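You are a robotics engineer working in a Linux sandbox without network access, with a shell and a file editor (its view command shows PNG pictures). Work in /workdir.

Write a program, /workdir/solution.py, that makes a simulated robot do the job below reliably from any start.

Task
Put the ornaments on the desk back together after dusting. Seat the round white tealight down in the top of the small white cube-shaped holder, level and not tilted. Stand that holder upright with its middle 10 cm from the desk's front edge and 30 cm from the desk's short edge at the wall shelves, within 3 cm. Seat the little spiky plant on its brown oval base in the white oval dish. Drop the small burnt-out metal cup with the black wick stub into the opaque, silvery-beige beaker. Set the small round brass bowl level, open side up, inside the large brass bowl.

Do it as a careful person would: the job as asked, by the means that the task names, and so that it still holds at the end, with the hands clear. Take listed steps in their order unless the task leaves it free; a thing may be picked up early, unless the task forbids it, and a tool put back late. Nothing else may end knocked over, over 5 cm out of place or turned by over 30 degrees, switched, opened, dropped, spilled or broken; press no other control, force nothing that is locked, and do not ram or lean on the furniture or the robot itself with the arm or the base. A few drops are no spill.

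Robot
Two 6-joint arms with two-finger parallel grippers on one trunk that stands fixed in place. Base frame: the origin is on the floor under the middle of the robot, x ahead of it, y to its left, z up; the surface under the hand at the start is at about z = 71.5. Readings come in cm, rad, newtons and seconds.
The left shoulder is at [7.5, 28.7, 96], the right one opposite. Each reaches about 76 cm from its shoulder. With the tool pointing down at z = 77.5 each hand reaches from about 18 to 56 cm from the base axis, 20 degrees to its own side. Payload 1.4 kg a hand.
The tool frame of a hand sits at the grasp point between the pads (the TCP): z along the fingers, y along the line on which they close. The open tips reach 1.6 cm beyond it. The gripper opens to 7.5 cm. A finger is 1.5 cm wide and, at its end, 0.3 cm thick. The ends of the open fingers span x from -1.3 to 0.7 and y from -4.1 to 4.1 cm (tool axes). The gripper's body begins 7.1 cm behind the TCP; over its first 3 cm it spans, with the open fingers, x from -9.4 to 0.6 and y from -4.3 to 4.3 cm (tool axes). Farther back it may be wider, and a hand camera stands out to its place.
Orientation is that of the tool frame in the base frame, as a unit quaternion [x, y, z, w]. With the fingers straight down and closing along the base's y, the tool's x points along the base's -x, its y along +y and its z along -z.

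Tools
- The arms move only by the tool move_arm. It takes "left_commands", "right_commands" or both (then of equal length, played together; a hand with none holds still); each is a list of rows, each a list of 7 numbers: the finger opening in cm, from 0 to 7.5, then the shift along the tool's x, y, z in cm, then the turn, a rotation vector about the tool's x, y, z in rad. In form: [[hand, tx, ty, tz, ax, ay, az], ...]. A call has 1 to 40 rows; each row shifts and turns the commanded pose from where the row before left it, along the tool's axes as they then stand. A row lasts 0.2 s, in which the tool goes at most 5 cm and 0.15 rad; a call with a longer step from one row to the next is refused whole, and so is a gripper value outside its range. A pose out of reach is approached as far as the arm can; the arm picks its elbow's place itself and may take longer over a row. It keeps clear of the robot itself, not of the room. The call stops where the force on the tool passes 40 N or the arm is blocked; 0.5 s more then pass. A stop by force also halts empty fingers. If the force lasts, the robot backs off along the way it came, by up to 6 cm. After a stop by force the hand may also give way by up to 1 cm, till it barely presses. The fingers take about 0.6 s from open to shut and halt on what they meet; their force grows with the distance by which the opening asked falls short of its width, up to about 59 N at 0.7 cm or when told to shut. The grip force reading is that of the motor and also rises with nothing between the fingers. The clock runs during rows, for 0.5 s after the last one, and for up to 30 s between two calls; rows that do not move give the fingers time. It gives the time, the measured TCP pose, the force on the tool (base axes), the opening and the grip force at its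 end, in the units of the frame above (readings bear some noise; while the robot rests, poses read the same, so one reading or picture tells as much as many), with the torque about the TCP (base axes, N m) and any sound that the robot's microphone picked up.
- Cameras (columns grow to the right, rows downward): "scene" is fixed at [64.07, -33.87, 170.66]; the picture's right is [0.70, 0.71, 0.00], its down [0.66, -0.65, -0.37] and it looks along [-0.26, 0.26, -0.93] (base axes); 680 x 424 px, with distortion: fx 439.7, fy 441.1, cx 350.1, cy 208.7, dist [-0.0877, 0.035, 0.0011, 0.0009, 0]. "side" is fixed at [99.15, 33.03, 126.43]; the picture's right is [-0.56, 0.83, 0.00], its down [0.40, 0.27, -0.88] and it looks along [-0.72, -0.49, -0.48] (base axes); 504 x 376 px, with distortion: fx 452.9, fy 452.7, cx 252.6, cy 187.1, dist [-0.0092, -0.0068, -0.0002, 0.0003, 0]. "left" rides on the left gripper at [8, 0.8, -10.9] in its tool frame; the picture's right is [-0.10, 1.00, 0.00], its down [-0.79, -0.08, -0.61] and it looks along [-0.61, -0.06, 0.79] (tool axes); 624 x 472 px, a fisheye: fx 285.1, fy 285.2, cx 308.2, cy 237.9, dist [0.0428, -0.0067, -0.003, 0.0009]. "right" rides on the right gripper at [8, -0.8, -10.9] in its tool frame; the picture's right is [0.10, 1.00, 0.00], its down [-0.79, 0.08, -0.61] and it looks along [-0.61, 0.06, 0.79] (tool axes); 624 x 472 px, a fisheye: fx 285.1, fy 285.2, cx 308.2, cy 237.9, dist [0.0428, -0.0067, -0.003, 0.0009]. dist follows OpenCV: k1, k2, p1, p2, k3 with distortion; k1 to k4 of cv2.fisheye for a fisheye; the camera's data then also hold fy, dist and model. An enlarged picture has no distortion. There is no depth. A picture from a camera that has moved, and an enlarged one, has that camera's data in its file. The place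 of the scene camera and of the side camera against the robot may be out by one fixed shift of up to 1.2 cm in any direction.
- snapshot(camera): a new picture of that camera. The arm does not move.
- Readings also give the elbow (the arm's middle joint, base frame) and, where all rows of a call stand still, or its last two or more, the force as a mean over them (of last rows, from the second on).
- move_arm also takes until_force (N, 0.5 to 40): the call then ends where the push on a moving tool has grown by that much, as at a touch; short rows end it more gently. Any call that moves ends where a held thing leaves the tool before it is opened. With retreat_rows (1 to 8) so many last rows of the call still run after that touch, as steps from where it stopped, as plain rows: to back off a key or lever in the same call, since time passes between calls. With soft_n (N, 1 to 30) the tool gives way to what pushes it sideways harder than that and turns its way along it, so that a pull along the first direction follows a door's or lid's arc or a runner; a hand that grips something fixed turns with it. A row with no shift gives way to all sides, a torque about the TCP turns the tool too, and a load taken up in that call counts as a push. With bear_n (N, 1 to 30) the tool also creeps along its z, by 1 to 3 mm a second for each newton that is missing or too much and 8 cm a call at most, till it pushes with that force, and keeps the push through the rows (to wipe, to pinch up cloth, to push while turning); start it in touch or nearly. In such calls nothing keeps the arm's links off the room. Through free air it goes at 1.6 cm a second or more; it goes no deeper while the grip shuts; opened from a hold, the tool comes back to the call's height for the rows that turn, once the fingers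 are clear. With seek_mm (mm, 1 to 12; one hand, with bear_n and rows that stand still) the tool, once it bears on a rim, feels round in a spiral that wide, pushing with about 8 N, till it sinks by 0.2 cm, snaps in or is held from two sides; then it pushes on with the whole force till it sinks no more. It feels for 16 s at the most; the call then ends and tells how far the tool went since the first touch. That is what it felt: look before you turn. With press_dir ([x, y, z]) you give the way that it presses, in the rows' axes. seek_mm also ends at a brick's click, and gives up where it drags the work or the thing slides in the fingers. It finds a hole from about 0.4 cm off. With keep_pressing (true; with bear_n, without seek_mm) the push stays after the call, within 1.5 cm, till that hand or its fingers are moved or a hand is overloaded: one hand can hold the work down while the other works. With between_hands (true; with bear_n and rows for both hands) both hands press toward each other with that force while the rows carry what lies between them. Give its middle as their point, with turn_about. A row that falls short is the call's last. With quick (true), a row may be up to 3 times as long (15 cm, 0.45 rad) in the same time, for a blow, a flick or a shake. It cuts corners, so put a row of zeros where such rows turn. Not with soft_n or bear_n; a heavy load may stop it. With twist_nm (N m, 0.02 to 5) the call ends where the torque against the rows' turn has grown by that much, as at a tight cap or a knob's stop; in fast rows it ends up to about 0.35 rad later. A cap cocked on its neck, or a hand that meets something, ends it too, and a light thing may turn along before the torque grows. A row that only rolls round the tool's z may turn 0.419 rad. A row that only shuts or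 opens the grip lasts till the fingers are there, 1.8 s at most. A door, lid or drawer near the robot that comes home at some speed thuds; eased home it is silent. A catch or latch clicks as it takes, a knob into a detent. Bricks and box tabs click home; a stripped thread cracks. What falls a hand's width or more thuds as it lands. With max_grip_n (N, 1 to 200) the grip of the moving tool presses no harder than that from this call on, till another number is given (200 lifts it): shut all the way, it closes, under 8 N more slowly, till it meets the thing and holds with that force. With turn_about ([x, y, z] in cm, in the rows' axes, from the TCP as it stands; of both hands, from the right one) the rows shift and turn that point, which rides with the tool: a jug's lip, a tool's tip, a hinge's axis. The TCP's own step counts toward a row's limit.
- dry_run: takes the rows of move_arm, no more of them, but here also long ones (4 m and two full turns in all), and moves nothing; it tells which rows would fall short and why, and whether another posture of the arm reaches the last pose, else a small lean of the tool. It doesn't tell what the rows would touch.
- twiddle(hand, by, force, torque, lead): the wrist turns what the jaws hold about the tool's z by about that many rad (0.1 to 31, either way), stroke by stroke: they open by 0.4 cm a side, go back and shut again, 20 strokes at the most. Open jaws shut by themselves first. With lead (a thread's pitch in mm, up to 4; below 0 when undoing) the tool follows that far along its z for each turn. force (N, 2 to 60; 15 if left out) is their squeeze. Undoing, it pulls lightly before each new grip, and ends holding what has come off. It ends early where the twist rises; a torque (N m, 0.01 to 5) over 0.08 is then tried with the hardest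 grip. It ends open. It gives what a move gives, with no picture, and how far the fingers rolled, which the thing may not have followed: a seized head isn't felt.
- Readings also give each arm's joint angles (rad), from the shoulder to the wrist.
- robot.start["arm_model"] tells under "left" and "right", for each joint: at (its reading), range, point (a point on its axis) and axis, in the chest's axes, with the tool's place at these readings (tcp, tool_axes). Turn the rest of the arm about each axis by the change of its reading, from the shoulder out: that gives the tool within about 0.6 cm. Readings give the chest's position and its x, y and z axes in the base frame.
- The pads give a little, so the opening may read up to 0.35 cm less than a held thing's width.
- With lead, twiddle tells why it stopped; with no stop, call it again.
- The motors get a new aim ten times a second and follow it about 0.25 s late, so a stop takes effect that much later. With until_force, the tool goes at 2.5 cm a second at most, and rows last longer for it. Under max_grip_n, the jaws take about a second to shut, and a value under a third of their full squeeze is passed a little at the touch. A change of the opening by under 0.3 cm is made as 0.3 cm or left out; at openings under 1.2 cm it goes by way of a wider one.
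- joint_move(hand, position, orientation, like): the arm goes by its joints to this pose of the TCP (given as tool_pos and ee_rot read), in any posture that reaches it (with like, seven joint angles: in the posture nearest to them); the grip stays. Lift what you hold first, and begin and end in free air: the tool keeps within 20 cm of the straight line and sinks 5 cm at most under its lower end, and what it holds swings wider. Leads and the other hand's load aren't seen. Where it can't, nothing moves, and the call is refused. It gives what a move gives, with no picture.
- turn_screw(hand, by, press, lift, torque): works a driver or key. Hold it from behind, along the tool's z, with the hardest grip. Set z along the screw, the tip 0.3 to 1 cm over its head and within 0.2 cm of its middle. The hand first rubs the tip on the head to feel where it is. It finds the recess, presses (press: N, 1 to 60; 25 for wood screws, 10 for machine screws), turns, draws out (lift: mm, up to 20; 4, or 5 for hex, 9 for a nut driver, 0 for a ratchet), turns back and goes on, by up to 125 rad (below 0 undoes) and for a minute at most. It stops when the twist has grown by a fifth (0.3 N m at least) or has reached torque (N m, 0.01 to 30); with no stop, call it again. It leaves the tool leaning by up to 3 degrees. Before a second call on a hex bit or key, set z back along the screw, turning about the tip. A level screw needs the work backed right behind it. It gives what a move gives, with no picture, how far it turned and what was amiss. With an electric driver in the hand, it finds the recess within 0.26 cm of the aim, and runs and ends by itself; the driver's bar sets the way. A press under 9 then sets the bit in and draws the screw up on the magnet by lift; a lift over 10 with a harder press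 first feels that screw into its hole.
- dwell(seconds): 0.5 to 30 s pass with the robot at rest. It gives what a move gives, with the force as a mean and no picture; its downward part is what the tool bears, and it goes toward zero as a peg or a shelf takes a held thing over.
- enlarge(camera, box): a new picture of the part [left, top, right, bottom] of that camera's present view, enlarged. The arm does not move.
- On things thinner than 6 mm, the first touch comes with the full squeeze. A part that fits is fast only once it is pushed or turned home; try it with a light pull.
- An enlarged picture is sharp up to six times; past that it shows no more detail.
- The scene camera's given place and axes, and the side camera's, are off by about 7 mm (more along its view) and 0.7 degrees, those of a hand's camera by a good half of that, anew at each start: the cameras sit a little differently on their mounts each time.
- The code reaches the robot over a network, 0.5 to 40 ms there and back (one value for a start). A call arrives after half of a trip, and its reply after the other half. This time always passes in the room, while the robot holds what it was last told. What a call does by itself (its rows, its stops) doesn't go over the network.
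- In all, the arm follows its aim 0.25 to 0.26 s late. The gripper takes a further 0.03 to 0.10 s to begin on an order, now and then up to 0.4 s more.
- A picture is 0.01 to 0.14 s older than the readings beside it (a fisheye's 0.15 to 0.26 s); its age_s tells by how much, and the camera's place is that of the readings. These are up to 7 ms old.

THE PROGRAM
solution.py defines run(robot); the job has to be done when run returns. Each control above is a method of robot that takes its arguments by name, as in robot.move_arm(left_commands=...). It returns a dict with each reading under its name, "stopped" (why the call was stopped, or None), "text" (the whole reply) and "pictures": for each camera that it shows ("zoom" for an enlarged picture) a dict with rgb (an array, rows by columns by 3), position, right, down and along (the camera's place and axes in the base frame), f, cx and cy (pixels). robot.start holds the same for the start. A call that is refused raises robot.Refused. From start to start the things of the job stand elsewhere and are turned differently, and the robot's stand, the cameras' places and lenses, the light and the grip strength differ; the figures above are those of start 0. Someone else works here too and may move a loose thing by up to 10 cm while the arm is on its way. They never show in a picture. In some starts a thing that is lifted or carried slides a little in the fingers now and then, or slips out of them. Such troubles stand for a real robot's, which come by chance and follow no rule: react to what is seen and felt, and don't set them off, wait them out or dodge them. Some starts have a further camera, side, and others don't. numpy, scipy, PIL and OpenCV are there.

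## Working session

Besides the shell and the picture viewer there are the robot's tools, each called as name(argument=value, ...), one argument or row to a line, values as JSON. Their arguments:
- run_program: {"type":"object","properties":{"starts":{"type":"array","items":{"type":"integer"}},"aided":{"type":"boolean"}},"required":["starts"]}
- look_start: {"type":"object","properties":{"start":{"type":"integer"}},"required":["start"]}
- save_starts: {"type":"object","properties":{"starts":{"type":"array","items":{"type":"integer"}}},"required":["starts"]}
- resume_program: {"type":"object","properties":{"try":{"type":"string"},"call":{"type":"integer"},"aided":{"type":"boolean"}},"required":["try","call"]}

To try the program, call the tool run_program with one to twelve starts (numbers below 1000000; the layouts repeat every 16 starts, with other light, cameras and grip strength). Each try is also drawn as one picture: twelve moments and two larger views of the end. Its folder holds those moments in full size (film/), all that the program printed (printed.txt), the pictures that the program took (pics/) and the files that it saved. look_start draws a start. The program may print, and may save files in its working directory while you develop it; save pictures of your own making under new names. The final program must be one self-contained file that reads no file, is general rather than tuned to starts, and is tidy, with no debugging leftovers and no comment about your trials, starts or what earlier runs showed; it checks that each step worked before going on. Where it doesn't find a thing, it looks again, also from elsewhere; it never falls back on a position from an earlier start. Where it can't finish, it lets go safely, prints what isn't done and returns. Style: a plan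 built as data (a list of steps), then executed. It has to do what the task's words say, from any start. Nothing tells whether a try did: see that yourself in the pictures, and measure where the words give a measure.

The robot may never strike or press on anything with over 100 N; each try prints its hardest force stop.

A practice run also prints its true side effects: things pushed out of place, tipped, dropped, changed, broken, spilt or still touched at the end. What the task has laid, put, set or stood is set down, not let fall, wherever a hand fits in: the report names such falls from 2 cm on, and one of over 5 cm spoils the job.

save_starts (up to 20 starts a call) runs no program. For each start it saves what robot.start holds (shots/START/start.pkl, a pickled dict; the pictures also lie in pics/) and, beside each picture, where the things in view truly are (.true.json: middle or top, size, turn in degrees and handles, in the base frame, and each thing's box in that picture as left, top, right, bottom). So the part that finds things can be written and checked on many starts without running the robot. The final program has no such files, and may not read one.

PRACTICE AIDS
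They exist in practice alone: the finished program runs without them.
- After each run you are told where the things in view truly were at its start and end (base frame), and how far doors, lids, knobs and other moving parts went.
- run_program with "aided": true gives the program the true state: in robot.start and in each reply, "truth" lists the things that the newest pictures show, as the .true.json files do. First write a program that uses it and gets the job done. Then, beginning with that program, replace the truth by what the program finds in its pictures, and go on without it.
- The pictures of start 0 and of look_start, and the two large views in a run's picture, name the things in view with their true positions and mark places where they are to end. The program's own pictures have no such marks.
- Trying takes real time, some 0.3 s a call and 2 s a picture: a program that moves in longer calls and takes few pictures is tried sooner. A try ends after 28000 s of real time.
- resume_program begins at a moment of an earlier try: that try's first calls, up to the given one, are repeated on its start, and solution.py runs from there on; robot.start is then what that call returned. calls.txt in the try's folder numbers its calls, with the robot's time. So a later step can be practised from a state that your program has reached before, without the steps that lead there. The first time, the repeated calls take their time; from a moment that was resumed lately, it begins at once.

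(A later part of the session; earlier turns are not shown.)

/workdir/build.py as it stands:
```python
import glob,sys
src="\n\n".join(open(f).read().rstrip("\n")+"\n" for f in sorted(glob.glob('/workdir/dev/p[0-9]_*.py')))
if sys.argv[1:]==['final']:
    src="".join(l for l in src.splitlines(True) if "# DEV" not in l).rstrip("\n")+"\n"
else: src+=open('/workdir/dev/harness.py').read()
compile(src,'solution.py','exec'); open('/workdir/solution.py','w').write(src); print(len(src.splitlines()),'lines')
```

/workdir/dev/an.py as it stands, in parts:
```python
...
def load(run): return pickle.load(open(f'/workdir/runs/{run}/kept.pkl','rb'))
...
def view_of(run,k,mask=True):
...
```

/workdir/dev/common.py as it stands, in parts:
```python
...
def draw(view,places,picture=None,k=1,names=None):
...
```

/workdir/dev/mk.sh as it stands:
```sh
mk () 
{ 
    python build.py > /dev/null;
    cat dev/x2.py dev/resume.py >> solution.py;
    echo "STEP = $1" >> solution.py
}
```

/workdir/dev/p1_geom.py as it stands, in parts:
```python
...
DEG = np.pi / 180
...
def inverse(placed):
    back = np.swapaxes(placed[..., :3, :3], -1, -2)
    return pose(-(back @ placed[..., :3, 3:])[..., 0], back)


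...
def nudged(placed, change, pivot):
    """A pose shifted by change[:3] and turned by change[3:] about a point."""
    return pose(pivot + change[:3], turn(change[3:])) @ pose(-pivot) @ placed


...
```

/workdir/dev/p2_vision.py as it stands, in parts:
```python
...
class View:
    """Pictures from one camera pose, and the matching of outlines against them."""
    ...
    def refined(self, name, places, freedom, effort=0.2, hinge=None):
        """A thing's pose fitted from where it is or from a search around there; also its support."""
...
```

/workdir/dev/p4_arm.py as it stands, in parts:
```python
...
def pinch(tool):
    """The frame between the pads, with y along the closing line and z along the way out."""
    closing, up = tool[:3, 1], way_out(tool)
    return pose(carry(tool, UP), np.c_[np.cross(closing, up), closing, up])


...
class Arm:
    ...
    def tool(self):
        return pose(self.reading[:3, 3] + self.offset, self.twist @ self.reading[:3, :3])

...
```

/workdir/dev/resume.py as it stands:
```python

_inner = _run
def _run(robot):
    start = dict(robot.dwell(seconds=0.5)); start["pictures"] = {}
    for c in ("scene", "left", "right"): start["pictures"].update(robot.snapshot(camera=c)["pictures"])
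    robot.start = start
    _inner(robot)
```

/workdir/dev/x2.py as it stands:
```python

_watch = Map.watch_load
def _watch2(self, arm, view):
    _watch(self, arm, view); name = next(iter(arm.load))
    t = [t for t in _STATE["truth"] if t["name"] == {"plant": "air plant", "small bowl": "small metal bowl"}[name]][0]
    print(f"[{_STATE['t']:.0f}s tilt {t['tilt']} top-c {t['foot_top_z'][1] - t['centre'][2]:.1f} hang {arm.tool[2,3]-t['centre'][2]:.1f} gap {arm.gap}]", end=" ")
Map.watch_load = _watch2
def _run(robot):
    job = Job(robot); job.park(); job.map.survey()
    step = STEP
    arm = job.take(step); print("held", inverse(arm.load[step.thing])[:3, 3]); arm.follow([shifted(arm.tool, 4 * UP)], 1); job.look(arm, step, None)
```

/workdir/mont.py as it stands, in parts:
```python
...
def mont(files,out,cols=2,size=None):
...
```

resume_program(
  try="018_start84",
  call=121,
  aided=true,
)

```text
start 84: the program ran to its end; ended at 236 s after 29 calls; force stops 0; side effects: air plant is still touched; picture: runs/021_start84/film.png
truly, at the start (base frame, cm): tealight middle [53.2, 9.7, 72.3], turned 179.0 degrees; tealight holder top [40.4, 4.1, 75.3], turned -3.0 degrees; tealight holder middle [40.4, 4.1, 74.5], turned -3.0 degrees; desk top [71.5, -30.0, 71.5], turned -90.0 degrees; air plant middle [35.2, 28.4, 77.2], turned -17.0 degrees; white dish top [49.6, 29.4, 72.1], turned -98.0 degrees; spent tealight middle [37.9, -3.2, 72.3], turned -2.0 degrees; candle glass middle [50.5, -1.0, 76.2], turned -87.0 degrees; small metal bowl middle [35.6, -18.6, 74.2], turned -175.0 degrees; metal bowl top [57.8, -18.1, 71.9], turned 178.0 degrees; oval dish middle [49.6, 29.4, 74.3], turned -98.0 degrees; large metal bowl middle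 [57.8, -18.1, 75.2], turned 178.0 degrees; massage ball middle [66.0, 12.0, 75.2], turned -90.0 degrees
truly, at the end (base frame, cm): tealight middle [38.6, 15.2, 76.1], turned 144.0 degrees; tealight holder top [38.8, 15.3, 75.3], turned 0.0 degrees; tealight holder middle [38.8, 15.3, 74.5], turned 0.0 degrees; desk top [71.5, -30.0, 71.5], turned -90.0 degrees; air plant middle [34.9, 28.5, 83.5], turned -17.0 degrees; white dish top [49.6, 29.4, 72.1], turned -98.0 degrees; spent tealight middle [37.9, -3.2, 72.3], turned -2.0 degrees; candle glass middle [50.5, -1.0, 76.2], turned -87.0 degrees; small metal bowl middle [35.6, -18.6, 74.2], turned -175.0 degrees; metal bowl top [57.8, -18.1, 71.9], turned 178.0 degrees; oval dish middle [49.6, 29.4, 74.3], turned -98.0 degrees; dumbbell middle [68.0, 35.0, 74.1], turned -6.0 degrees; dumbbell middle [69.0, 25.0, 74.1], turned 5.0 degrees; massage ball middle [66.0, 12.0, 75.2], turned -90.0 degrees; timer dial middle [40.4, -71.6, 75.9], turned to 0.0 degrees (shut 0.0, open 270.0); ball tray middle [66.0, 8.0, 73.0], turned -90.0 degrees
truly, parts that move: timer dial turns from 0 (shut) to 270 (open) degrees: 0 at the start, 0 to 0 on the way, 0 at the end; start key slides from 0 (shut) to 2 (open) mm: -0 at the start, -0 to -0 on the way, -0 at the end
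[233s tilt 1 top-c 5.9 hang -1.5 gap 5.58] held [-0.53 -0.06  4.43]
[236s tilt 1 top-c 5.9 hang -1.4 gap 5.58]
```

```bash
cd /workdir; source dev/mk.sh; mk 'replace(PLAN[2], squeeze=200, grips=grips((0.1, 0, 3.3), (-0.4, 0, 0.4), (40,)))'
```

```text
(no output)
```

resume_program(
  try="018_start84",
  call=121,
  aided=true,
)

```text
start 84: the program ran to its end; ended at 245 s after 34 calls; force stops 0; side effects: air plant is still touched; picture: runs/022_start84/film.png
truly, at the start (base frame, cm): tealight middle [53.2, 9.7, 72.3], turned 179.0 degrees; tealight holder top [40.4, 4.1, 75.3], turned -3.0 degrees; tealight holder middle [40.4, 4.1, 74.5], turned -3.0 degrees; desk top [71.5, -30.0, 71.5], turned -90.0 degrees; air plant middle [35.2, 28.4, 77.2], turned -17.0 degrees; white dish top [49.6, 29.4, 72.1], turned -98.0 degrees; spent tealight middle [37.9, -3.2, 72.3], turned -2.0 degrees; candle glass middle [50.5, -1.0, 76.2], turned -87.0 degrees; small metal bowl middle [35.6, -18.6, 74.2], turned -175.0 degrees; metal bowl top [57.8, -18.1, 71.9], turned 178.0 degrees; oval dish middle [49.6, 29.4, 74.3], turned -98.0 degrees; large metal bowl middle [57.8, -18.1, 75.2], turned 178.0 degrees; massage ball middle [66.0, 12.0, 75.2], turned -90.0 degrees
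truly, at the end (base frame, cm): tealight middle [38.6, 15.2, 76.1], turned 144.0 degrees; tealight holder top [38.8, 15.3, 75.3], turned 0.0 degrees; tealight holder middle [38.8, 15.3, 74.5], turned 0.0 degrees; desk top [71.5, -30.0, 71.5], turned -90.0 degrees; air plant middle [35.0, 28.6, 83.9], turned -17.0 degrees; white dish top [49.6, 29.4, 72.1], turned -98.0 degrees; spent tealight middle [37.9, -3.2, 72.3], turned -2.0 degrees; candle glass middle [50.5, -1.0, 76.2], turned -87.0 degrees; small metal bowl middle [35.6, -18.6, 74.2], turned -175.0 degrees; metal bowl top [57.8, -18.1, 71.9], turned 178.0 degrees; oval dish middle [49.6, 29.4, 74.3], turned -98.0 degrees; dumbbell middle [68.0, 35.0, 74.1], turned -6.0 degrees; dumbbell middle [69.0, 25.0, 74.1], turned 5.0 degrees; massage ball middle [66.0, 12.0, 75.2], turned -90.0 degrees; timer dial middle [40.4, -71.6, 75.9], turned to 0.0 degrees (shut 0.0, open 270.0); ball tray middle [66.0, 8.0, 73.0], turned -90.0 degrees
truly, parts that move: timer dial turns from 0 (shut) to 270 (open) degrees: 0 at the start, 0 to 0 on the way, 0 at the end; start key slides from 0 (shut) to 2 (open) mm: -0 at the start, -0 to -0 on the way, -0 at the end
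[242s tilt 1 top-c 5.9 hang -2.4 gap 5.48] held [-0.4   0.06  3.39]
[245s tilt 1 top-c 5.8 hang -2.5 gap 5.48]
```

```bash
cd /workdir; source dev/mk.sh; mk 'replace(PLAN[2], squeeze=200, grips=grips((0.7, 0, 4.2), (-0.4, 0, 0.4), (30,)))'
```

```text
(no output)
```

resume_program(
  try="018_start84",
  call=121,
  aided=true,
)

```text
start 84: the program ran to its end; ended at 236 s after 29 calls; force stops 0; side effects: air plant is still touched; picture: runs/023_start84/film.png
truly, at the start (base frame, cm): tealight middle [53.2, 9.7, 72.3], turned 179.0 degrees; tealight holder top [40.4, 4.1, 75.3], turned -3.0 degrees; tealight holder middle [40.4, 4.1, 74.5], turned -3.0 degrees; desk top [71.5, -30.0, 71.5], turned -90.0 degrees; air plant middle [35.2, 28.4, 77.2], turned -17.0 degrees; white dish top [49.6, 29.4, 72.1], turned -98.0 degrees; spent tealight middle [37.9, -3.2, 72.3], turned -2.0 degrees; candle glass middle [50.5, -1.0, 76.2], turned -87.0 degrees; small metal bowl middle [35.6, -18.6, 74.2], turned -175.0 degrees; metal bowl top [57.8, -18.1, 71.9], turned 178.0 degrees; oval dish middle [49.6, 29.4, 74.3], turned -98.0 degrees; large metal bowl middle [57.8, -18.1, 75.2], turned 178.0 degrees; massage ball middle [66.0, 12.0, 75.2], turned -90.0 degrees
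truly, at the end (base frame, cm): tealight middle [38.6, 15.2, 76.1], turned 144.0 degrees; tealight holder top [38.8, 15.3, 75.3], turned 0.0 degrees; tealight holder middle [38.8, 15.3, 74.5], turned 0.0 degrees; desk top [71.5, -30.0, 71.5], turned -90.0 degrees; air plant middle [34.8, 28.5, 83.4], turned -16.0 degrees; white dish top [49.6, 29.4, 72.1], turned -98.0 degrees; spent tealight middle [37.9, -3.2, 72.3], turned -2.0 degrees; candle glass middle [50.5, -1.0, 76.2], turned -87.0 degrees; small metal bowl middle [35.6, -18.6, 74.2], turned -175.0 degrees; metal bowl top [57.8, -18.1, 71.9], turned 178.0 degrees; oval dish middle [49.6, 29.4, 74.3], turned -98.0 degrees; dumbbell middle [68.0, 35.0, 74.1], turned -6.0 degrees; dumbbell middle [69.0, 25.0, 74.1], turned 5.0 degrees; massage ball middle [66.0, 12.0, 75.2], turned -90.0 degrees; timer dial middle [40.4, -71.6, 75.9], turned to 0.0 degrees (shut 0.0, open 270.0); ball tray middle [66.0, 8.0, 73.0], turned -90.0 degrees
truly, parts that move: timer dial turns from 0 (shut) to 270 (open) degrees: 0 at the start, 0 to 0 on the way, 0 at the end; start key slides from 0 (shut) to 2 (open) mm: -0 at the start, -0 to -0 on the way, -0 at the end
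[233s tilt 1 top-c 5.9 hang -1.3 gap 5.48] held [ 0.   -0.16  4.47]
[236s tilt 1 top-c 5.9 hang -1.3 gap 5.48]
```

```bash
cd /workdir; source dev/mk.sh; mk 'replace(PLAN[2], grips=grips((-0.2, 0, 4.2), (-0.4, 0, 0.4), (30,)))'
```

```text
(no output)
```

resume_program(
  try="018_start84",
  call=121,
  aided=true,
)

```text
start 84: the program ran to its end; ended at 239 s after 29 calls; force stops 0; side effects: air plant is still touched; picture: runs/024_start84/film.png
truly, at the start (base frame, cm): tealight middle [53.2, 9.7, 72.3], turned 179.0 degrees; tealight holder top [40.4, 4.1, 75.3], turned -3.0 degrees; tealight holder middle [40.4, 4.1, 74.5], turned -3.0 degrees; desk top [71.5, -30.0, 71.5], turned -90.0 degrees; air plant middle [35.2, 28.4, 77.2], turned -17.0 degrees; white dish top [49.6, 29.4, 72.1], turned -98.0 degrees; spent tealight middle [37.9, -3.2, 72.3], turned -2.0 degrees; candle glass middle [50.5, -1.0, 76.2], turned -87.0 degrees; small metal bowl middle [35.6, -18.6, 74.2], turned -175.0 degrees; metal bowl top [57.8, -18.1, 71.9], turned 178.0 degrees; oval dish middle [49.6, 29.4, 74.3], turned -98.0 degrees; large metal bowl middle [57.8, -18.1, 75.2], turned 178.0 degrees; massage ball middle [66.0, 12.0, 75.2], turned -90.0 degrees
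truly, at the end (base frame, cm): tealight middle [38.6, 15.2, 76.1], turned 144.0 degrees; tealight holder top [38.8, 15.3, 75.3], turned 0.0 degrees; tealight holder middle [38.8, 15.3, 74.5], turned 0.0 degrees; desk top [71.5, -30.0, 71.5], turned -90.0 degrees; air plant middle [34.8, 28.5, 83.5], turned -16.0 degrees; white dish top [49.6, 29.4, 72.1], turned -98.0 degrees; spent tealight middle [37.9, -3.2, 72.3], turned -2.0 degrees; candle glass middle [50.5, -1.0, 76.2], turned -87.0 degrees; small metal bowl middle [35.6, -18.6, 74.2], turned -175.0 degrees; metal bowl top [57.8, -18.1, 71.9], turned 178.0 degrees; oval dish middle [49.6, 29.4, 74.3], turned -98.0 degrees; dumbbell middle [68.0, 35.0, 74.1], turned -6.0 degrees; dumbbell middle [69.0, 25.0, 74.1], turned 5.0 degrees; massage ball middle [66.0, 12.0, 75.2], turned -90.0 degrees; timer dial middle [40.4, -71.6, 75.9], turned to 0.0 degrees (shut 0.0, open 270.0); ball tray middle [66.0, 8.0, 73.0], turned -90.0 degrees
truly, parts that move: timer dial turns from 0 (shut) to 270 (open) degrees: 0 at the start, 0 to 0 on the way, 0 at the end; start key slides from 0 (shut) to 2 (open) mm: -0 at the start, -0 to -0 on the way, -0 at the end
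[236s tilt 1 top-c 5.9 hang -1.5 gap 5.54] held [-0.94  0.11  4.31]
[239s tilt 1 top-c 5.9 hang -1.5 gap 5.58]
```

```bash
cd /workdir; source dev/mk.sh; mk 'replace(PLAN[2], grips=grips((0.7, 0, 4.2), (-0.4, 0, 0.4), (30,)))'
```

```text
(no output)
```

resume_program(
  try="018_start84",
  call=121,
  aided=true,
)

```text
start 84: the program ran to its end; ended at 239 s after 29 calls; force stops 0; side effects: air plant is still touched; picture: runs/025_start84/film.png
truly, at the start (base frame, cm): tealight middle [53.2, 9.7, 72.3], turned 179.0 degrees; tealight holder top [40.4, 4.1, 75.3], turned -3.0 degrees; tealight holder middle [40.4, 4.1, 74.5], turned -3.0 degrees; desk top [71.5, -30.0, 71.5], turned -90.0 degrees; air plant middle [35.2, 28.4, 77.2], turned -17.0 degrees; white dish top [49.6, 29.4, 72.1], turned -98.0 degrees; spent tealight middle [37.9, -3.2, 72.3], turned -2.0 degrees; candle glass middle [50.5, -1.0, 76.2], turned -87.0 degrees; small metal bowl middle [35.6, -18.6, 74.2], turned -175.0 degrees; metal bowl top [57.8, -18.1, 71.9], turned 178.0 degrees; oval dish middle [49.6, 29.4, 74.3], turned -98.0 degrees; large metal bowl middle [57.8, -18.1, 75.2], turned 178.0 degrees; massage ball middle [66.0, 12.0, 75.2], turned -90.0 degrees
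truly, at the end (base frame, cm): tealight middle [38.6, 15.2, 76.1], turned 144.0 degrees; tealight holder top [38.8, 15.3, 75.3], turned 0.0 degrees; tealight holder middle [38.8, 15.3, 74.5], turned 0.0 degrees; desk top [71.5, -30.0, 71.5], turned -90.0 degrees; air plant middle [34.8, 28.6, 83.5], turned -16.0 degrees; white dish top [49.6, 29.4, 72.1], turned -98.0 degrees; spent tealight middle [37.9, -3.2, 72.3], turned -2.0 degrees; candle glass middle [50.5, -1.0, 76.2], turned -87.0 degrees; small metal bowl middle [35.6, -18.6, 74.2], turned -175.0 degrees; metal bowl top [57.8, -18.1, 71.9], turned 178.0 degrees; oval dish middle [49.6, 29.4, 74.3], turned -98.0 degrees; dumbbell middle [68.0, 35.0, 74.1], turned -6.0 degrees; dumbbell middle [69.0, 25.0, 74.1], turned 5.0 degrees; massage ball middle [66.0, 12.0, 75.2], turned -90.0 degrees; timer dial middle [40.4, -71.6, 75.9], turned to 0.0 degrees (shut 0.0, open 270.0); ball tray middle [66.0, 8.0, 73.0], turned -90.0 degrees
truly, parts that move: timer dial turns from 0 (shut) to 270 (open) degrees: 0 at the start, 0 to 0 on the way, 0 at the end; start key slides from 0 (shut) to 2 (open) mm: -0 at the start, -0 to -0 on the way, -0 at the end
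[236s tilt 1 top-c 5.9 hang -1.4 gap 5.54] held [-0.09 -0.1   4.53]
[239s tilt 2 top-c 5.9 hang -1.4 gap 5.54]
```

```bash
cd /workdir; cat > dev/t35.py <<'EOF'
from an import *
def cases(runs):
    for run in runs:
        K=load(run); first=None
        for i,k in enumerate(K):
            a=k['arm']
            if a and 'plant' in a['load']:
                if first is None: first=inverse(K[i-1]['arm']['tool'])@K[i-1]['places']['plant']
                t=[x for x in k['truth'] if x['name']=='air plant']
                if t: yield run,k,first,t[0]['tilt']*(1 if t[0]['foot_top_z'][1]-t[0]['centre'][2]<6.2 else -1)
if __name__=='__main__':
  ims=[]
  for run,k,held,tilt in list(cases(sys.argv[1:]))[::2]:
    v=view_of(run,k); a=k['arm']; tool=a['tool']; into=inverse(pinch(tool)); P={n:into@p for n,p in k['places'].items()}; P['plant']=into@tool@held
    w=View(v.pictures[:1],into@v.camera); sign=np.sign(P['plant'][1,1]); out=[]; best=(0,)
    for sw in range(-75,76,15):
        S={**P,'plant':nudged(P['plant'],np.r_[0,0,0,0,sign*sw*DEG,0],np.array([0,0,.5]))}
        p,b,s=w.refined('plant',S,np.array([.4,.04,.4,2*DEG,5*DEG,1.5*DEG]),0.4,np.zeros(3)); out.append(b)
        if b>best[0]: best=(b,p,sw)
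    print(run,k['n'],tilt,np.array(out),'est',round(-np.arcsin(best[1][2,0])/DEG),flush=True)
    ims.append(draw(w,{'plant':best[1]})[40:400,150:470])
  mont(ims,'pics/a.png',6)
EOF
python dev/t35.py 018_start82 018_start84 020_start84 018_start83 018_start76
```

```text
018_start82 127 1 [0.32 0.4  0.4  0.3  0.45 0.48 0.48 0.36 0.36 0.44 0.41] est 2
018_start82 132 -54 [0.3  0.28 0.25 0.24 0.38 0.33 0.3  0.31 0.31 0.31 0.43] est 75
018_start82 138 -46 [0.29 0.27 0.25 0.39 0.4  0.35 0.24 0.25 0.2  0.32 0.33] est -24
018_start84 144 -46 [0.26 0.38 0.37 0.34 0.4  0.43 0.51 0.62 0.61 0.34 0.29] est 39
018_start84 149 -46 [0.37 0.17 0.36 0.31 0.37 0.33 0.56 0.62 0.66 0.26 0.24] est 39
018_start84 153 -45 [0.14 0.14 0.2  0.16 0.27 0.25 0.34 0.37 0.36 0.33 0.1 ] est 40
018_start84 158 -45 [0.16 0.11 0.14 0.17 0.24 0.22 0.19 0.23 0.28 0.15 0.15] est 40
020_start84 30 -38 [0.32 0.21 0.23 0.3  0.42 0.38 0.48 0.81 0.75 0.35 0.16] est 35
020_start84 34 -38 [0.19 0.22 0.14 0.26 0.35 0.38 0.56 0.63 0.67 0.06 0.14] est 36
020_start84 39 -30 [0.17 0.19 0.16 0.17 0.24 0.19 0.23 0.41 0.44 0.07 0.16] est 29
020_start84 43 -28 [0.23 0.16 0.19 0.21 0.2  0.23 0.24 0.37 0.37 0.07 0.15] est 25
018_start83 143 1 [0.35 0.36 0.4  0.45 0.47 0.43 0.44 0.42 0.46 0.46 0.4 ] est -11
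018_start83 148 2 [0.34 0.39 0.45 0.36 0.49 0.46 0.48 0.46 0.45 0.49 0.47] est -8
018_start83 152 1 [0.31 0.33 0.39 0.32 0.32 0.41 0.35 0.45 0.41 0.41 0.36] est 38
018_start76 127 2 [0.65 0.62 0.6  0.57 0.76 0.76 0.72 0.71 0.56 0.25 0.38] est 5
018_start76 132 4 [0.66 0.61 0.56 0.46 0.63 0.66 0.73 0.71 0.61 0.23 0.34] est 9
018_start76 136 -4 [0.26 0.26 0.24 0.23 0.42 0.37 0.36 0.35 0.26 0.08 0.22] est -4
```

View /workdir/pics/a.png

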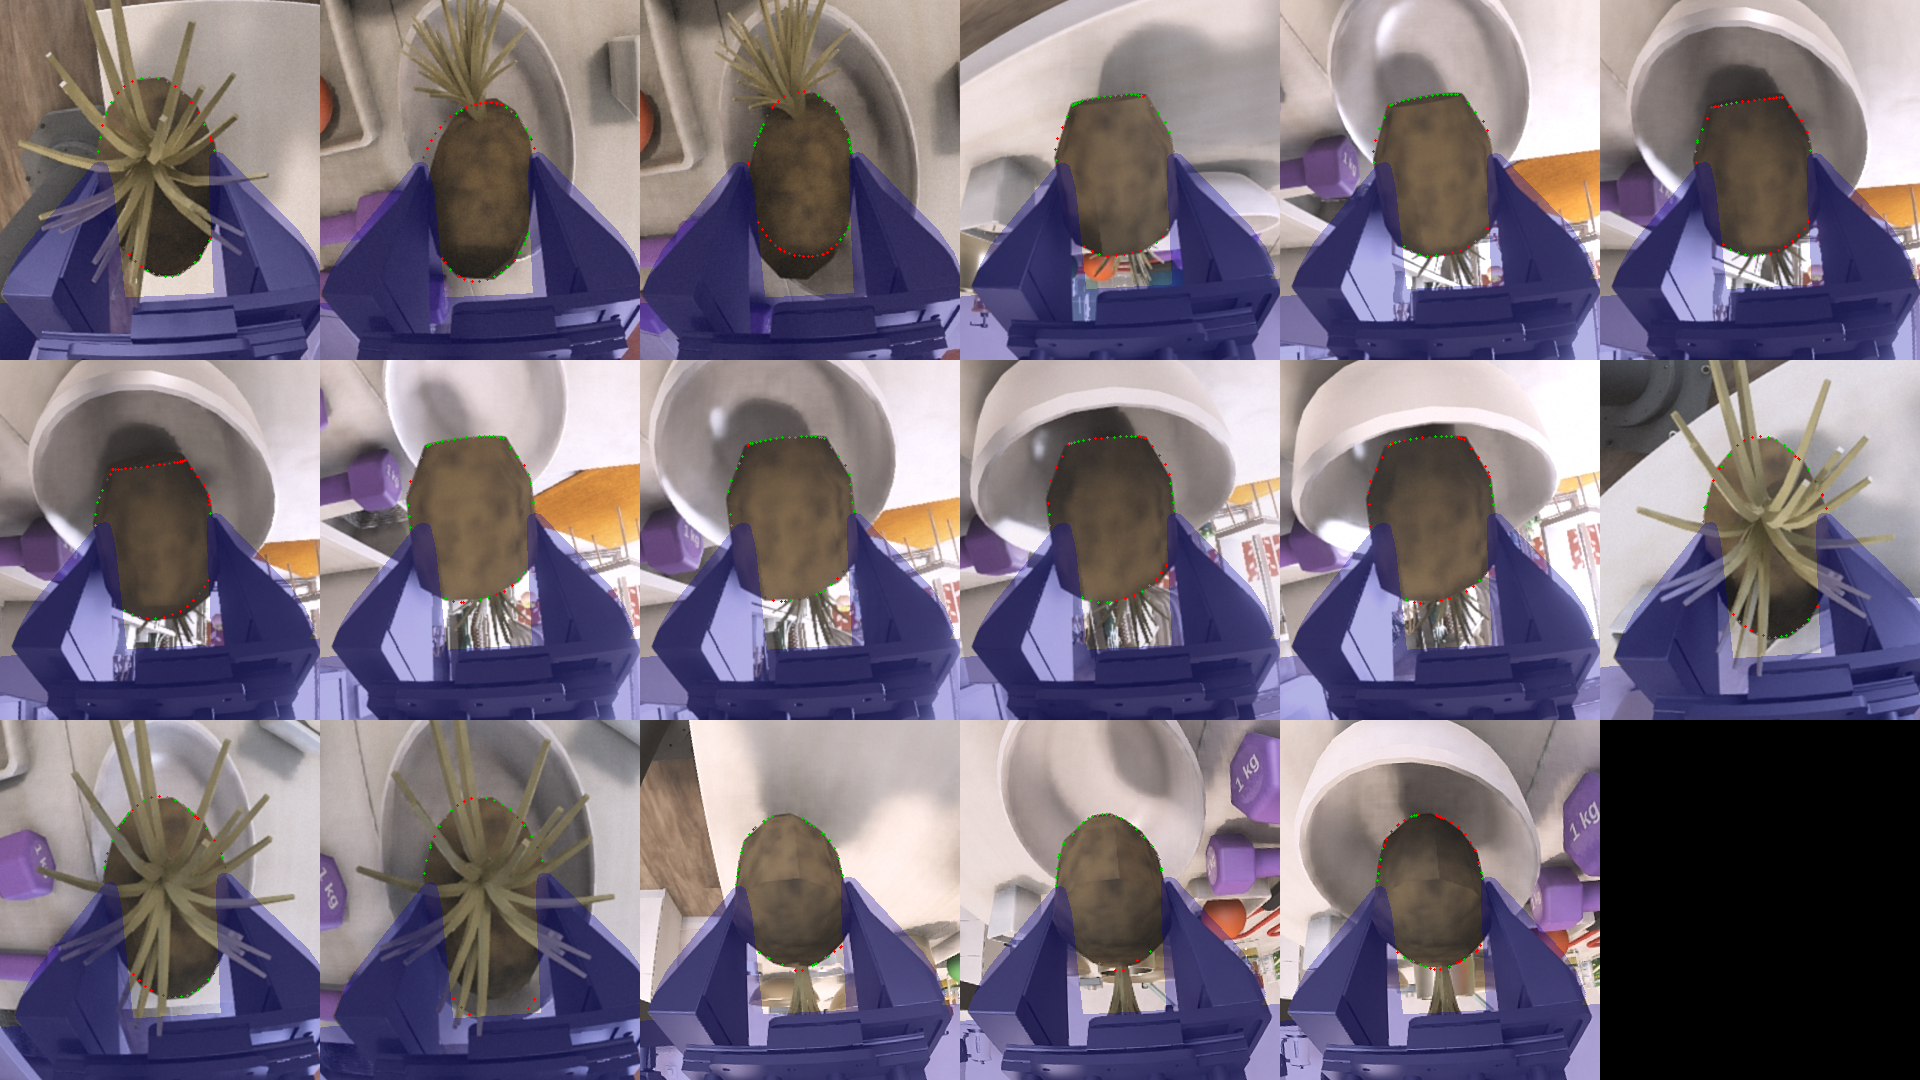

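```bash
cd /workdir && ls && wc -l dev/p*.py && cat dev/p1_geom.py
```

```text
build.py
dev
lg.sh
mont.py
pics
runs
shots
sm.py
solution.py
start0
tools_truth.py
  291 dev/p1_geom.py
  276 dev/p2_vision.py
  218 dev/p3_survey.py
  298 dev/p4_arm.py
  209 dev/p5_map.py
  430 dev/p6_job.py
 1722 total
"""Put the ornaments on the desk back together.

The fixed camera maps the desk. A hand's camera is matched against that map before every close
move, which gives the hand's true pose and notices things that were moved. The job is the list
PLAN; each step is checked by sight and repeated if it does not hold.

Lengths are in cm, angles in rad, poses are 4 x 4 matrices in the frame of the map.
"""
from collections import Counter, defaultdict
from dataclasses import dataclass, field, replace
from functools import cached_property
from itertools import product

import cv2
import numpy as np
from scipy.spatial.transform import Rotation

DESK_Z = 71.5
UP = np.array([0.0, 0.0, 1.0])
DEG = np.pi / 180
WIDE_OPEN = 7.5


class Trouble(Exception):
    """What was seen or felt does not agree with what the step expects."""


class Moved(Trouble):
    """A thing was found again somewhere else, so the move has to be planned anew."""


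# ---------------------------------------------------------------- geometry

def turn(vector):
    return Rotation.from_rotvec(vector).as_matrix()


def turn_vector(matrix):
    return Rotation.from_matrix(matrix).as_rotvec()


def pose(position=(0, 0, 0), rotation=np.eye(3)):
    position, rotation = np.asarray(position, float), np.asarray(rotation, float)
    out = np.zeros(np.broadcast_shapes(position.shape[:-1], rotation.shape[:-2]) + (4, 4))
    out[..., :3, :3], out[..., :3, 3], out[..., 3, 3] = rotation, position, 1
    return out


def standing(x, y, z, yaw=0.0):
    return pose([x, y, z], turn(yaw * UP))


def turns(angles):
    return pose(rotation=turn(np.outer(angles, UP)))


def inverse(placed):
    back = np.swapaxes(placed[..., :3, :3], -1, -2)
    return pose(-(back @ placed[..., :3, 3:])[..., 0], back)


def carry(placed, points):
    """Points given in a pose's own frame, seen from outside."""
    points = np.asarray(points, float)
    if placed.ndim == 2:
        return points @ placed[:3, :3].T + placed[:3, 3]
    return points @ np.swapaxes(placed[..., :3, :3], -1, -2) + placed[..., None, :3, 3]


def shifted(placed, shift):
    out = placed.copy()
    out[..., :3, 3] += shift
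    return out


def nudged(placed, change, pivot):
    """A pose shifted by change[:3] and turned by change[3:] about a point."""
    return pose(pivot + change[:3], turn(change[3:])) @ pose(-pivot) @ placed


def nudge_between(a, b, pivot):
    """The change that nudges pose a onto pose b."""
    motion = b @ inverse(a)
    return np.r_[carry(motion, pivot) - pivot, turn_vector(motion[:3, :3])]


def yaw_of(placed):
    return np.arctan2(placed[1, 0], placed[0, 0])


def upright(placed):
    return standing(*placed[:2, 3], DESK_Z, yaw_of(placed))


def tilt_of(placed):
    return np.arccos(np.clip(placed[2, 2], -1, 1))


def length(vectors):
    return np.linalg.norm(vectors, axis=-1)


def unit(vectors):
    return vectors / (length(vectors)[..., None] + 1e-12)


def wrap(angle):
    return (angle + np.pi) % (2 * np.pi) - np.pi


# ---------------------------------------------------------------- the things

@dataclass
class Shape:
    """An upright body made of level rings (half length, half width, height), foot first."""
    wall: list
    rims: list = field(default_factory=list)      # rings that show as lines from above
    hollow: list = field(default_factory=list)    # inner rings, floor first
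    marks: list = field(default_factory=list)     # rings that show inside the hollow
    power: float = 2                              # 2 is round or oval, more is squarer
    symmetry: float = 0                           # turn after which it looks the same; 0: any
    tuft: "Shape" = None
    offset: float = 0                             # of the rings' middle along x
    brown: bool = False                           # told from its own shadow by hue
    rough: float = 0                              # how far the real outline strays from the rings

    @property
    def height(self):
        return self.wall[-1][2]

    @property
    def floor(self):
        return self.hollow[0][2]

    @property
    def radius(self):
        return max(ring[0] for ring in self.wall) * 2 ** (0.5 - 1 / self.power)

    def ring(self, a, b, z, count=48):
        angle = (np.arange(count) + 0.5) * 2 * np.pi / count
        c, s = np.cos(angle), np.sin(angle)
        k = (abs(c) ** self.power + abs(s) ** self.power) ** (-1 / self.power)
        return np.c_[self.offset + a * c * k, b * s * k, np.full(count, z)]

    def beyond(self, rings, points):
        """Level distance of points outside a stack of rings; negative inside."""
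        a, b, z = np.transpose(rings)
        x, y = abs(points[..., 0] - self.offset), abs(points[..., 1])
        a, b = np.interp(points[..., 2], z, a), np.interp(points[..., 2], z, b)
        size = ((x / a) ** self.power + (y / b) ** self.power) ** (1 / self.power) + 1e-9
        slope = np.hypot((x / a / size) ** (self.power - 1) / a, (y / b / size) ** (self.power - 1) / b)
        return np.maximum((size - 1) / (slope + 1e-9), -b)

    def distance(self, points, filled=False):
        """Rough distance of points from the material, or from the filled body; negative within it."""
        side, above = self.beyond(self.wall, points), points[..., 2] - self.height
        if self.hollow and not filled:
            side = np.maximum(side, np.minimum(-self.beyond(self.hollow, points), points[..., 2] - self.floor))
        above = np.maximum(above, self.wall[0][2] - points[..., 2])
        gap = np.where((side > 0) & (above > 0), np.hypot(side, above), np.maximum(side, above))
        return np.minimum(gap, self.tuft.distance(points)) if self.tuft else gap

    @cached_property
    def skin(self):
        """Points of the wall in rows by height, with their outward normals."""
        a, b, z = np.transpose(self.wall)
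        levels = np.linspace(z[0], z[-1], max(4, int(2.5 * (z[-1] - z[0]))))
        grid = np.array([self.ring(np.interp(h, z, a), np.interp(h, z, b), h) for h in levels])
        around = np.roll(grid, -1, 1) - np.roll(grid, 1, 1)
        return grid, unit(np.cross(around, np.gradient(grid, axis=0)))

    @cached_property
    def points(self):
        """A few points of the outside, enough to keep it clear of other things."""
        rings = [self.ring(*ring, 16) for ring in self.wall]
        return np.vstack(rings + [self.tuft.points] if self.tuft else rings)

    def outline(self, eye):
        """Points on the lines seen from eye, and the lines' directions there."""
        grid, normals = self.skin
        facing = (normals * unit(eye - grid)).sum(-1)
        points, tangents = [], []
        for after, step in ((np.roll(facing, -1, 1), np.roll(grid, -1, 1) - grid),
                            (np.r_[facing[1:], facing[-1:]], np.r_[grid[1:], grid[-1:]] - grid)):
            flips = facing * after < 0
            share = facing[flips] / (facing[flips] - after[flips])
            points.append(grid[flips] + share[:, None] * step[flips])
            tangents.append(unit(np.cross(normals[flips], eye - points[-1])))
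        for ring in [self.wall[0]] + self.rims + self.marks:
            line = self.ring(*ring, 96 if ring[0] > 7 else 48)
            shown = facing[0] > 0.1 if ring is self.wall[0] else np.ones(len(line), bool)
            if ring in self.marks:
                exits = line + (eye - line) * (self.height - ring[2]) / max(eye[2] - ring[2], 1e-3)
                shown = self.beyond(self.hollow, exits) < -0.12
            points.append(line[shown])
            tangents.append(unit(np.roll(line, -1, 0) - np.roll(line, 1, 0))[shown])
        return np.vstack(points), np.vstack(tangents)

    def hides(self, points, eye):
        """Which points lie behind the body."""
        ways = unit(eye - points)
        nearest = ((UP * self.height / 2 - points) * ways).sum(1)
        span = np.hypot(self.radius, self.height) * np.linspace(-1, 1, 48)
        path = points[:, None] + np.maximum(nearest[:, None] + span, 0.15)[..., None] * ways[:, None]
        low = path[..., 2] < self.height
        inside = (self.beyond(self.wall, path) < 0.1) & (path[..., 2] > 0)
        if not self.hollow:
            return (inside & low).any(1)
        return ((inside[:, 1:] != inside[:, :-1]) & low[:, 1:]).any(1)


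class DeskShape:
    """The desk's front edge (along -y) and its short edge (along x), from their corner."""
    THICKNESS = 2.5
    brown, rough, symmetry = False, 0, 2 * np.pi

    def outline(self, eye):
        points, tangents = [], []
        for along, reach, face_shows in ((np.array([0, -1.0, 0]), 100, eye[0] < 0),
                                         (np.array([1.0, 0, 0]), 38, eye[1] > 0)):
            points.append(np.arange(1.0, reach)[:, None] * along - UP * self.THICKNESS * face_shows)
            tangents.append(np.tile(along, (reach - 1, 1)))
        return np.vstack(points), np.vstack(tangents)


class FingersShape:
    """The edges of the wide open fingers that their own camera sees, in the tool frame."""
    SLICES = np.array([(-3.0, -3.65, 1.54), (-2.0, -3.09, 1.12), (-1.0, -2.44, 0.72),
                       (0.0, -1.83, 0.55), (0.8, -1.15, 0.4), (1.6, -0.45, 0.26)])
    brown, rough = False, 0

    def outline(self, eye):
        z = np.arange(-2.9, 1.55, 0.2)
        low, thick = (np.interp(z, self.SLICES[:, 0], column) for column in self.SLICES.T[1:])
        pad, share = np.full(len(z), WIDE_OPEN / 2), np.linspace(0.2, 0.8, 4)[:, None]
        corner = np.array([0.7, WIDE_OPEN / 2, 1.6])
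        edges = [np.c_[np.full(len(z), 0.7), pad + thick, z], np.c_[low, pad, z],
                 corner + share * [-1.15, 0, 0], corner + share * [0, 0.3, 0]]
        edges += [edge * [1, -1, 1] for edge in edges]
        return np.vstack(edges), np.vstack([unit(np.gradient(edge, axis=0)) for edge in edges])


SHAPES = {
    "tealight": Shape(wall=[(1.88, 1.88, 0), (1.9, 1.9, 1.5)], rims=[(1.89, 1.89, 1.5)],
                      hollow=[(1.84, 1.84, 1.27), (1.85, 1.85, 1.5)], marks=[(1.84, 1.84, 1.27)]),
    "burnt-out cup": Shape(wall=[(1.84, 1.84, 0), (1.86, 1.86, 1.5)], rims=[(1.85, 1.85, 1.5)],
                           hollow=[(1.8, 1.8, 0.05), (1.82, 1.82, 1.5)], marks=[(0.57, 0.57, 0.15)]),
    "holder": Shape(wall=[(2.3, 2.3, 0), (2.63, 2.63, 6.0)], rims=[(2.58, 2.58, 5.83), (2.25, 2.25, 5.9)],
                    hollow=[(2.1, 2.1, 3.8), (2.24, 2.24, 6.0)], marks=[(2.1, 2.1, 3.95)],
                    power=18, symmetry=np.pi / 2),
    "plant": Shape(wall=[(3.3, 1.65, 0), (4.8, 2.6, 1.5), (5.1, 2.7, 3.0), (5.3, 2.9, 4.5), (4.6, 2.4, 5.6),
                         (2.0, 0.9, 6.5), (0.3, 0.2, 6.9)], symmetry=np.pi, offset=-0.1, brown=True, rough=0.25,
                   tuft=Shape(wall=[(0.7, 0.7, 6.0), (1.2, 1.2, 8.5), (2.8, 2.8, 11.5)], offset=3.0)),
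    "dish": Shape(wall=[(6.2, 3.3, 0), (8.45, 4.85, 2.0), (9.75, 5.38, 4.0), (9.8, 5.35, 5.45)],
                  rims=[(9.78, 5.35, 5.45)], symmetry=np.pi, rough=0.12,
                  hollow=[(5.0, 2.75, 0.6), (7.9, 4.2, 2.2), (9.2, 4.95, 4.0), (9.5, 5.1, 5.5)]),
    "beaker": Shape(wall=[(3.2, 3.2, 0), (4.05, 4.05, 1.5), (4.18, 4.18, 4.0), (4.14, 4.14, 7.0), (3.95, 3.95, 9.5)],
                    rims=[(3.95, 3.95, 9.5), (3.7, 3.7, 9.5)], hollow=[(3.4, 3.4, 0.8), (3.7, 3.7, 9.5)], rough=0.1),
    "small bowl": Shape(wall=[(2.9, 2.9, 0), (5.3, 5.3, 1.3), (6.45, 6.45, 2.7), (7.15, 7.15, 4), (7.6, 7.6, 5.35)],
                        rims=[(7.6, 7.6, 5.35)], rough=0.12,
                        hollow=[(2.7, 2.7, 0.3), (5.1, 5.1, 1.5), (6.25, 6.25, 2.8), (7.35, 7.35, 5.35)]),
    "large bowl": Shape(wall=[(4.2, 4.2, 0), (7.45, 7.45, 1.8), (9.2, 9.2, 3.8), (10.15, 10.15, 5.7),
                              (10.65, 10.65, 7.5)], rims=[(10.65, 10.65, 7.5)], rough=0.15,
                        hollow=[(3.8, 3.8, 0.4), (7.3, 7.3, 2.1), (9, 9, 3.9), (9.9, 9.9, 5.7), (10.35, 10.35, 7.5)]),
    "desk": DeskShape(),
    "fingers": FingersShape(),
}

# One finger as slices (z, least x, greatest x, thickness) in the tool frame, tip first.
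FINGER = np.array([(1.6, -0.8, 0.7, 0.3), (0.0, -2.4, 0.7, 0.55), (-1.5, -3.8, 0.7, 0.95),
                   (-3.0, -5.6, 0.7, 1.55), (-4.4, -9.4, 0.7, 2.3), (-6.0, -9.4, 0.7, 2.3)])


def finger_points(gap, side):
    z = np.linspace(FINGER[0, 0], FINGER[-1, 0], 9)
    low, high, thick = (np.interp(-z, -FINGER[:, 0], column) for column in FINGER.T[1:])
    return np.array([(low[i] + share * (high[i] - low[i]), side * (gap / 2 + outer * thick[i]), z[i])
                     for i, share, outer in product(range(len(z)), (0, 0.5, 1), (0, 1))])


BODY_POINTS = np.array(list(product(np.linspace(-9.4, 0.6, 5), np.linspace(-4.3, 4.3, 5), (-6.6, -9.0))))
REAR_POINTS = np.array(list(product((7.3, 9.0, 10.7), (-2.2, 0, 2.2), (-10.3, -13.0)))
                       + list(product((1.5, 4.5), (-1, 1), (-11.7,)))
                       + list(product((-8.0, -4.3, -0.6), (-3.5, 3.5), (-14.0, -19.0))))
SIGHT_POINTS = np.vstack([np.linspace((8, 0, -10.9), aim, 8)[1:5] for aim in ((0, -3, 1.6), (0, 3, 1.6), (3, 0, 1.6))])


def hand_points(gap):
    return np.vstack([finger_points(gap, -1), finger_points(gap, 1), BODY_POINTS, REAR_POINTS])
```

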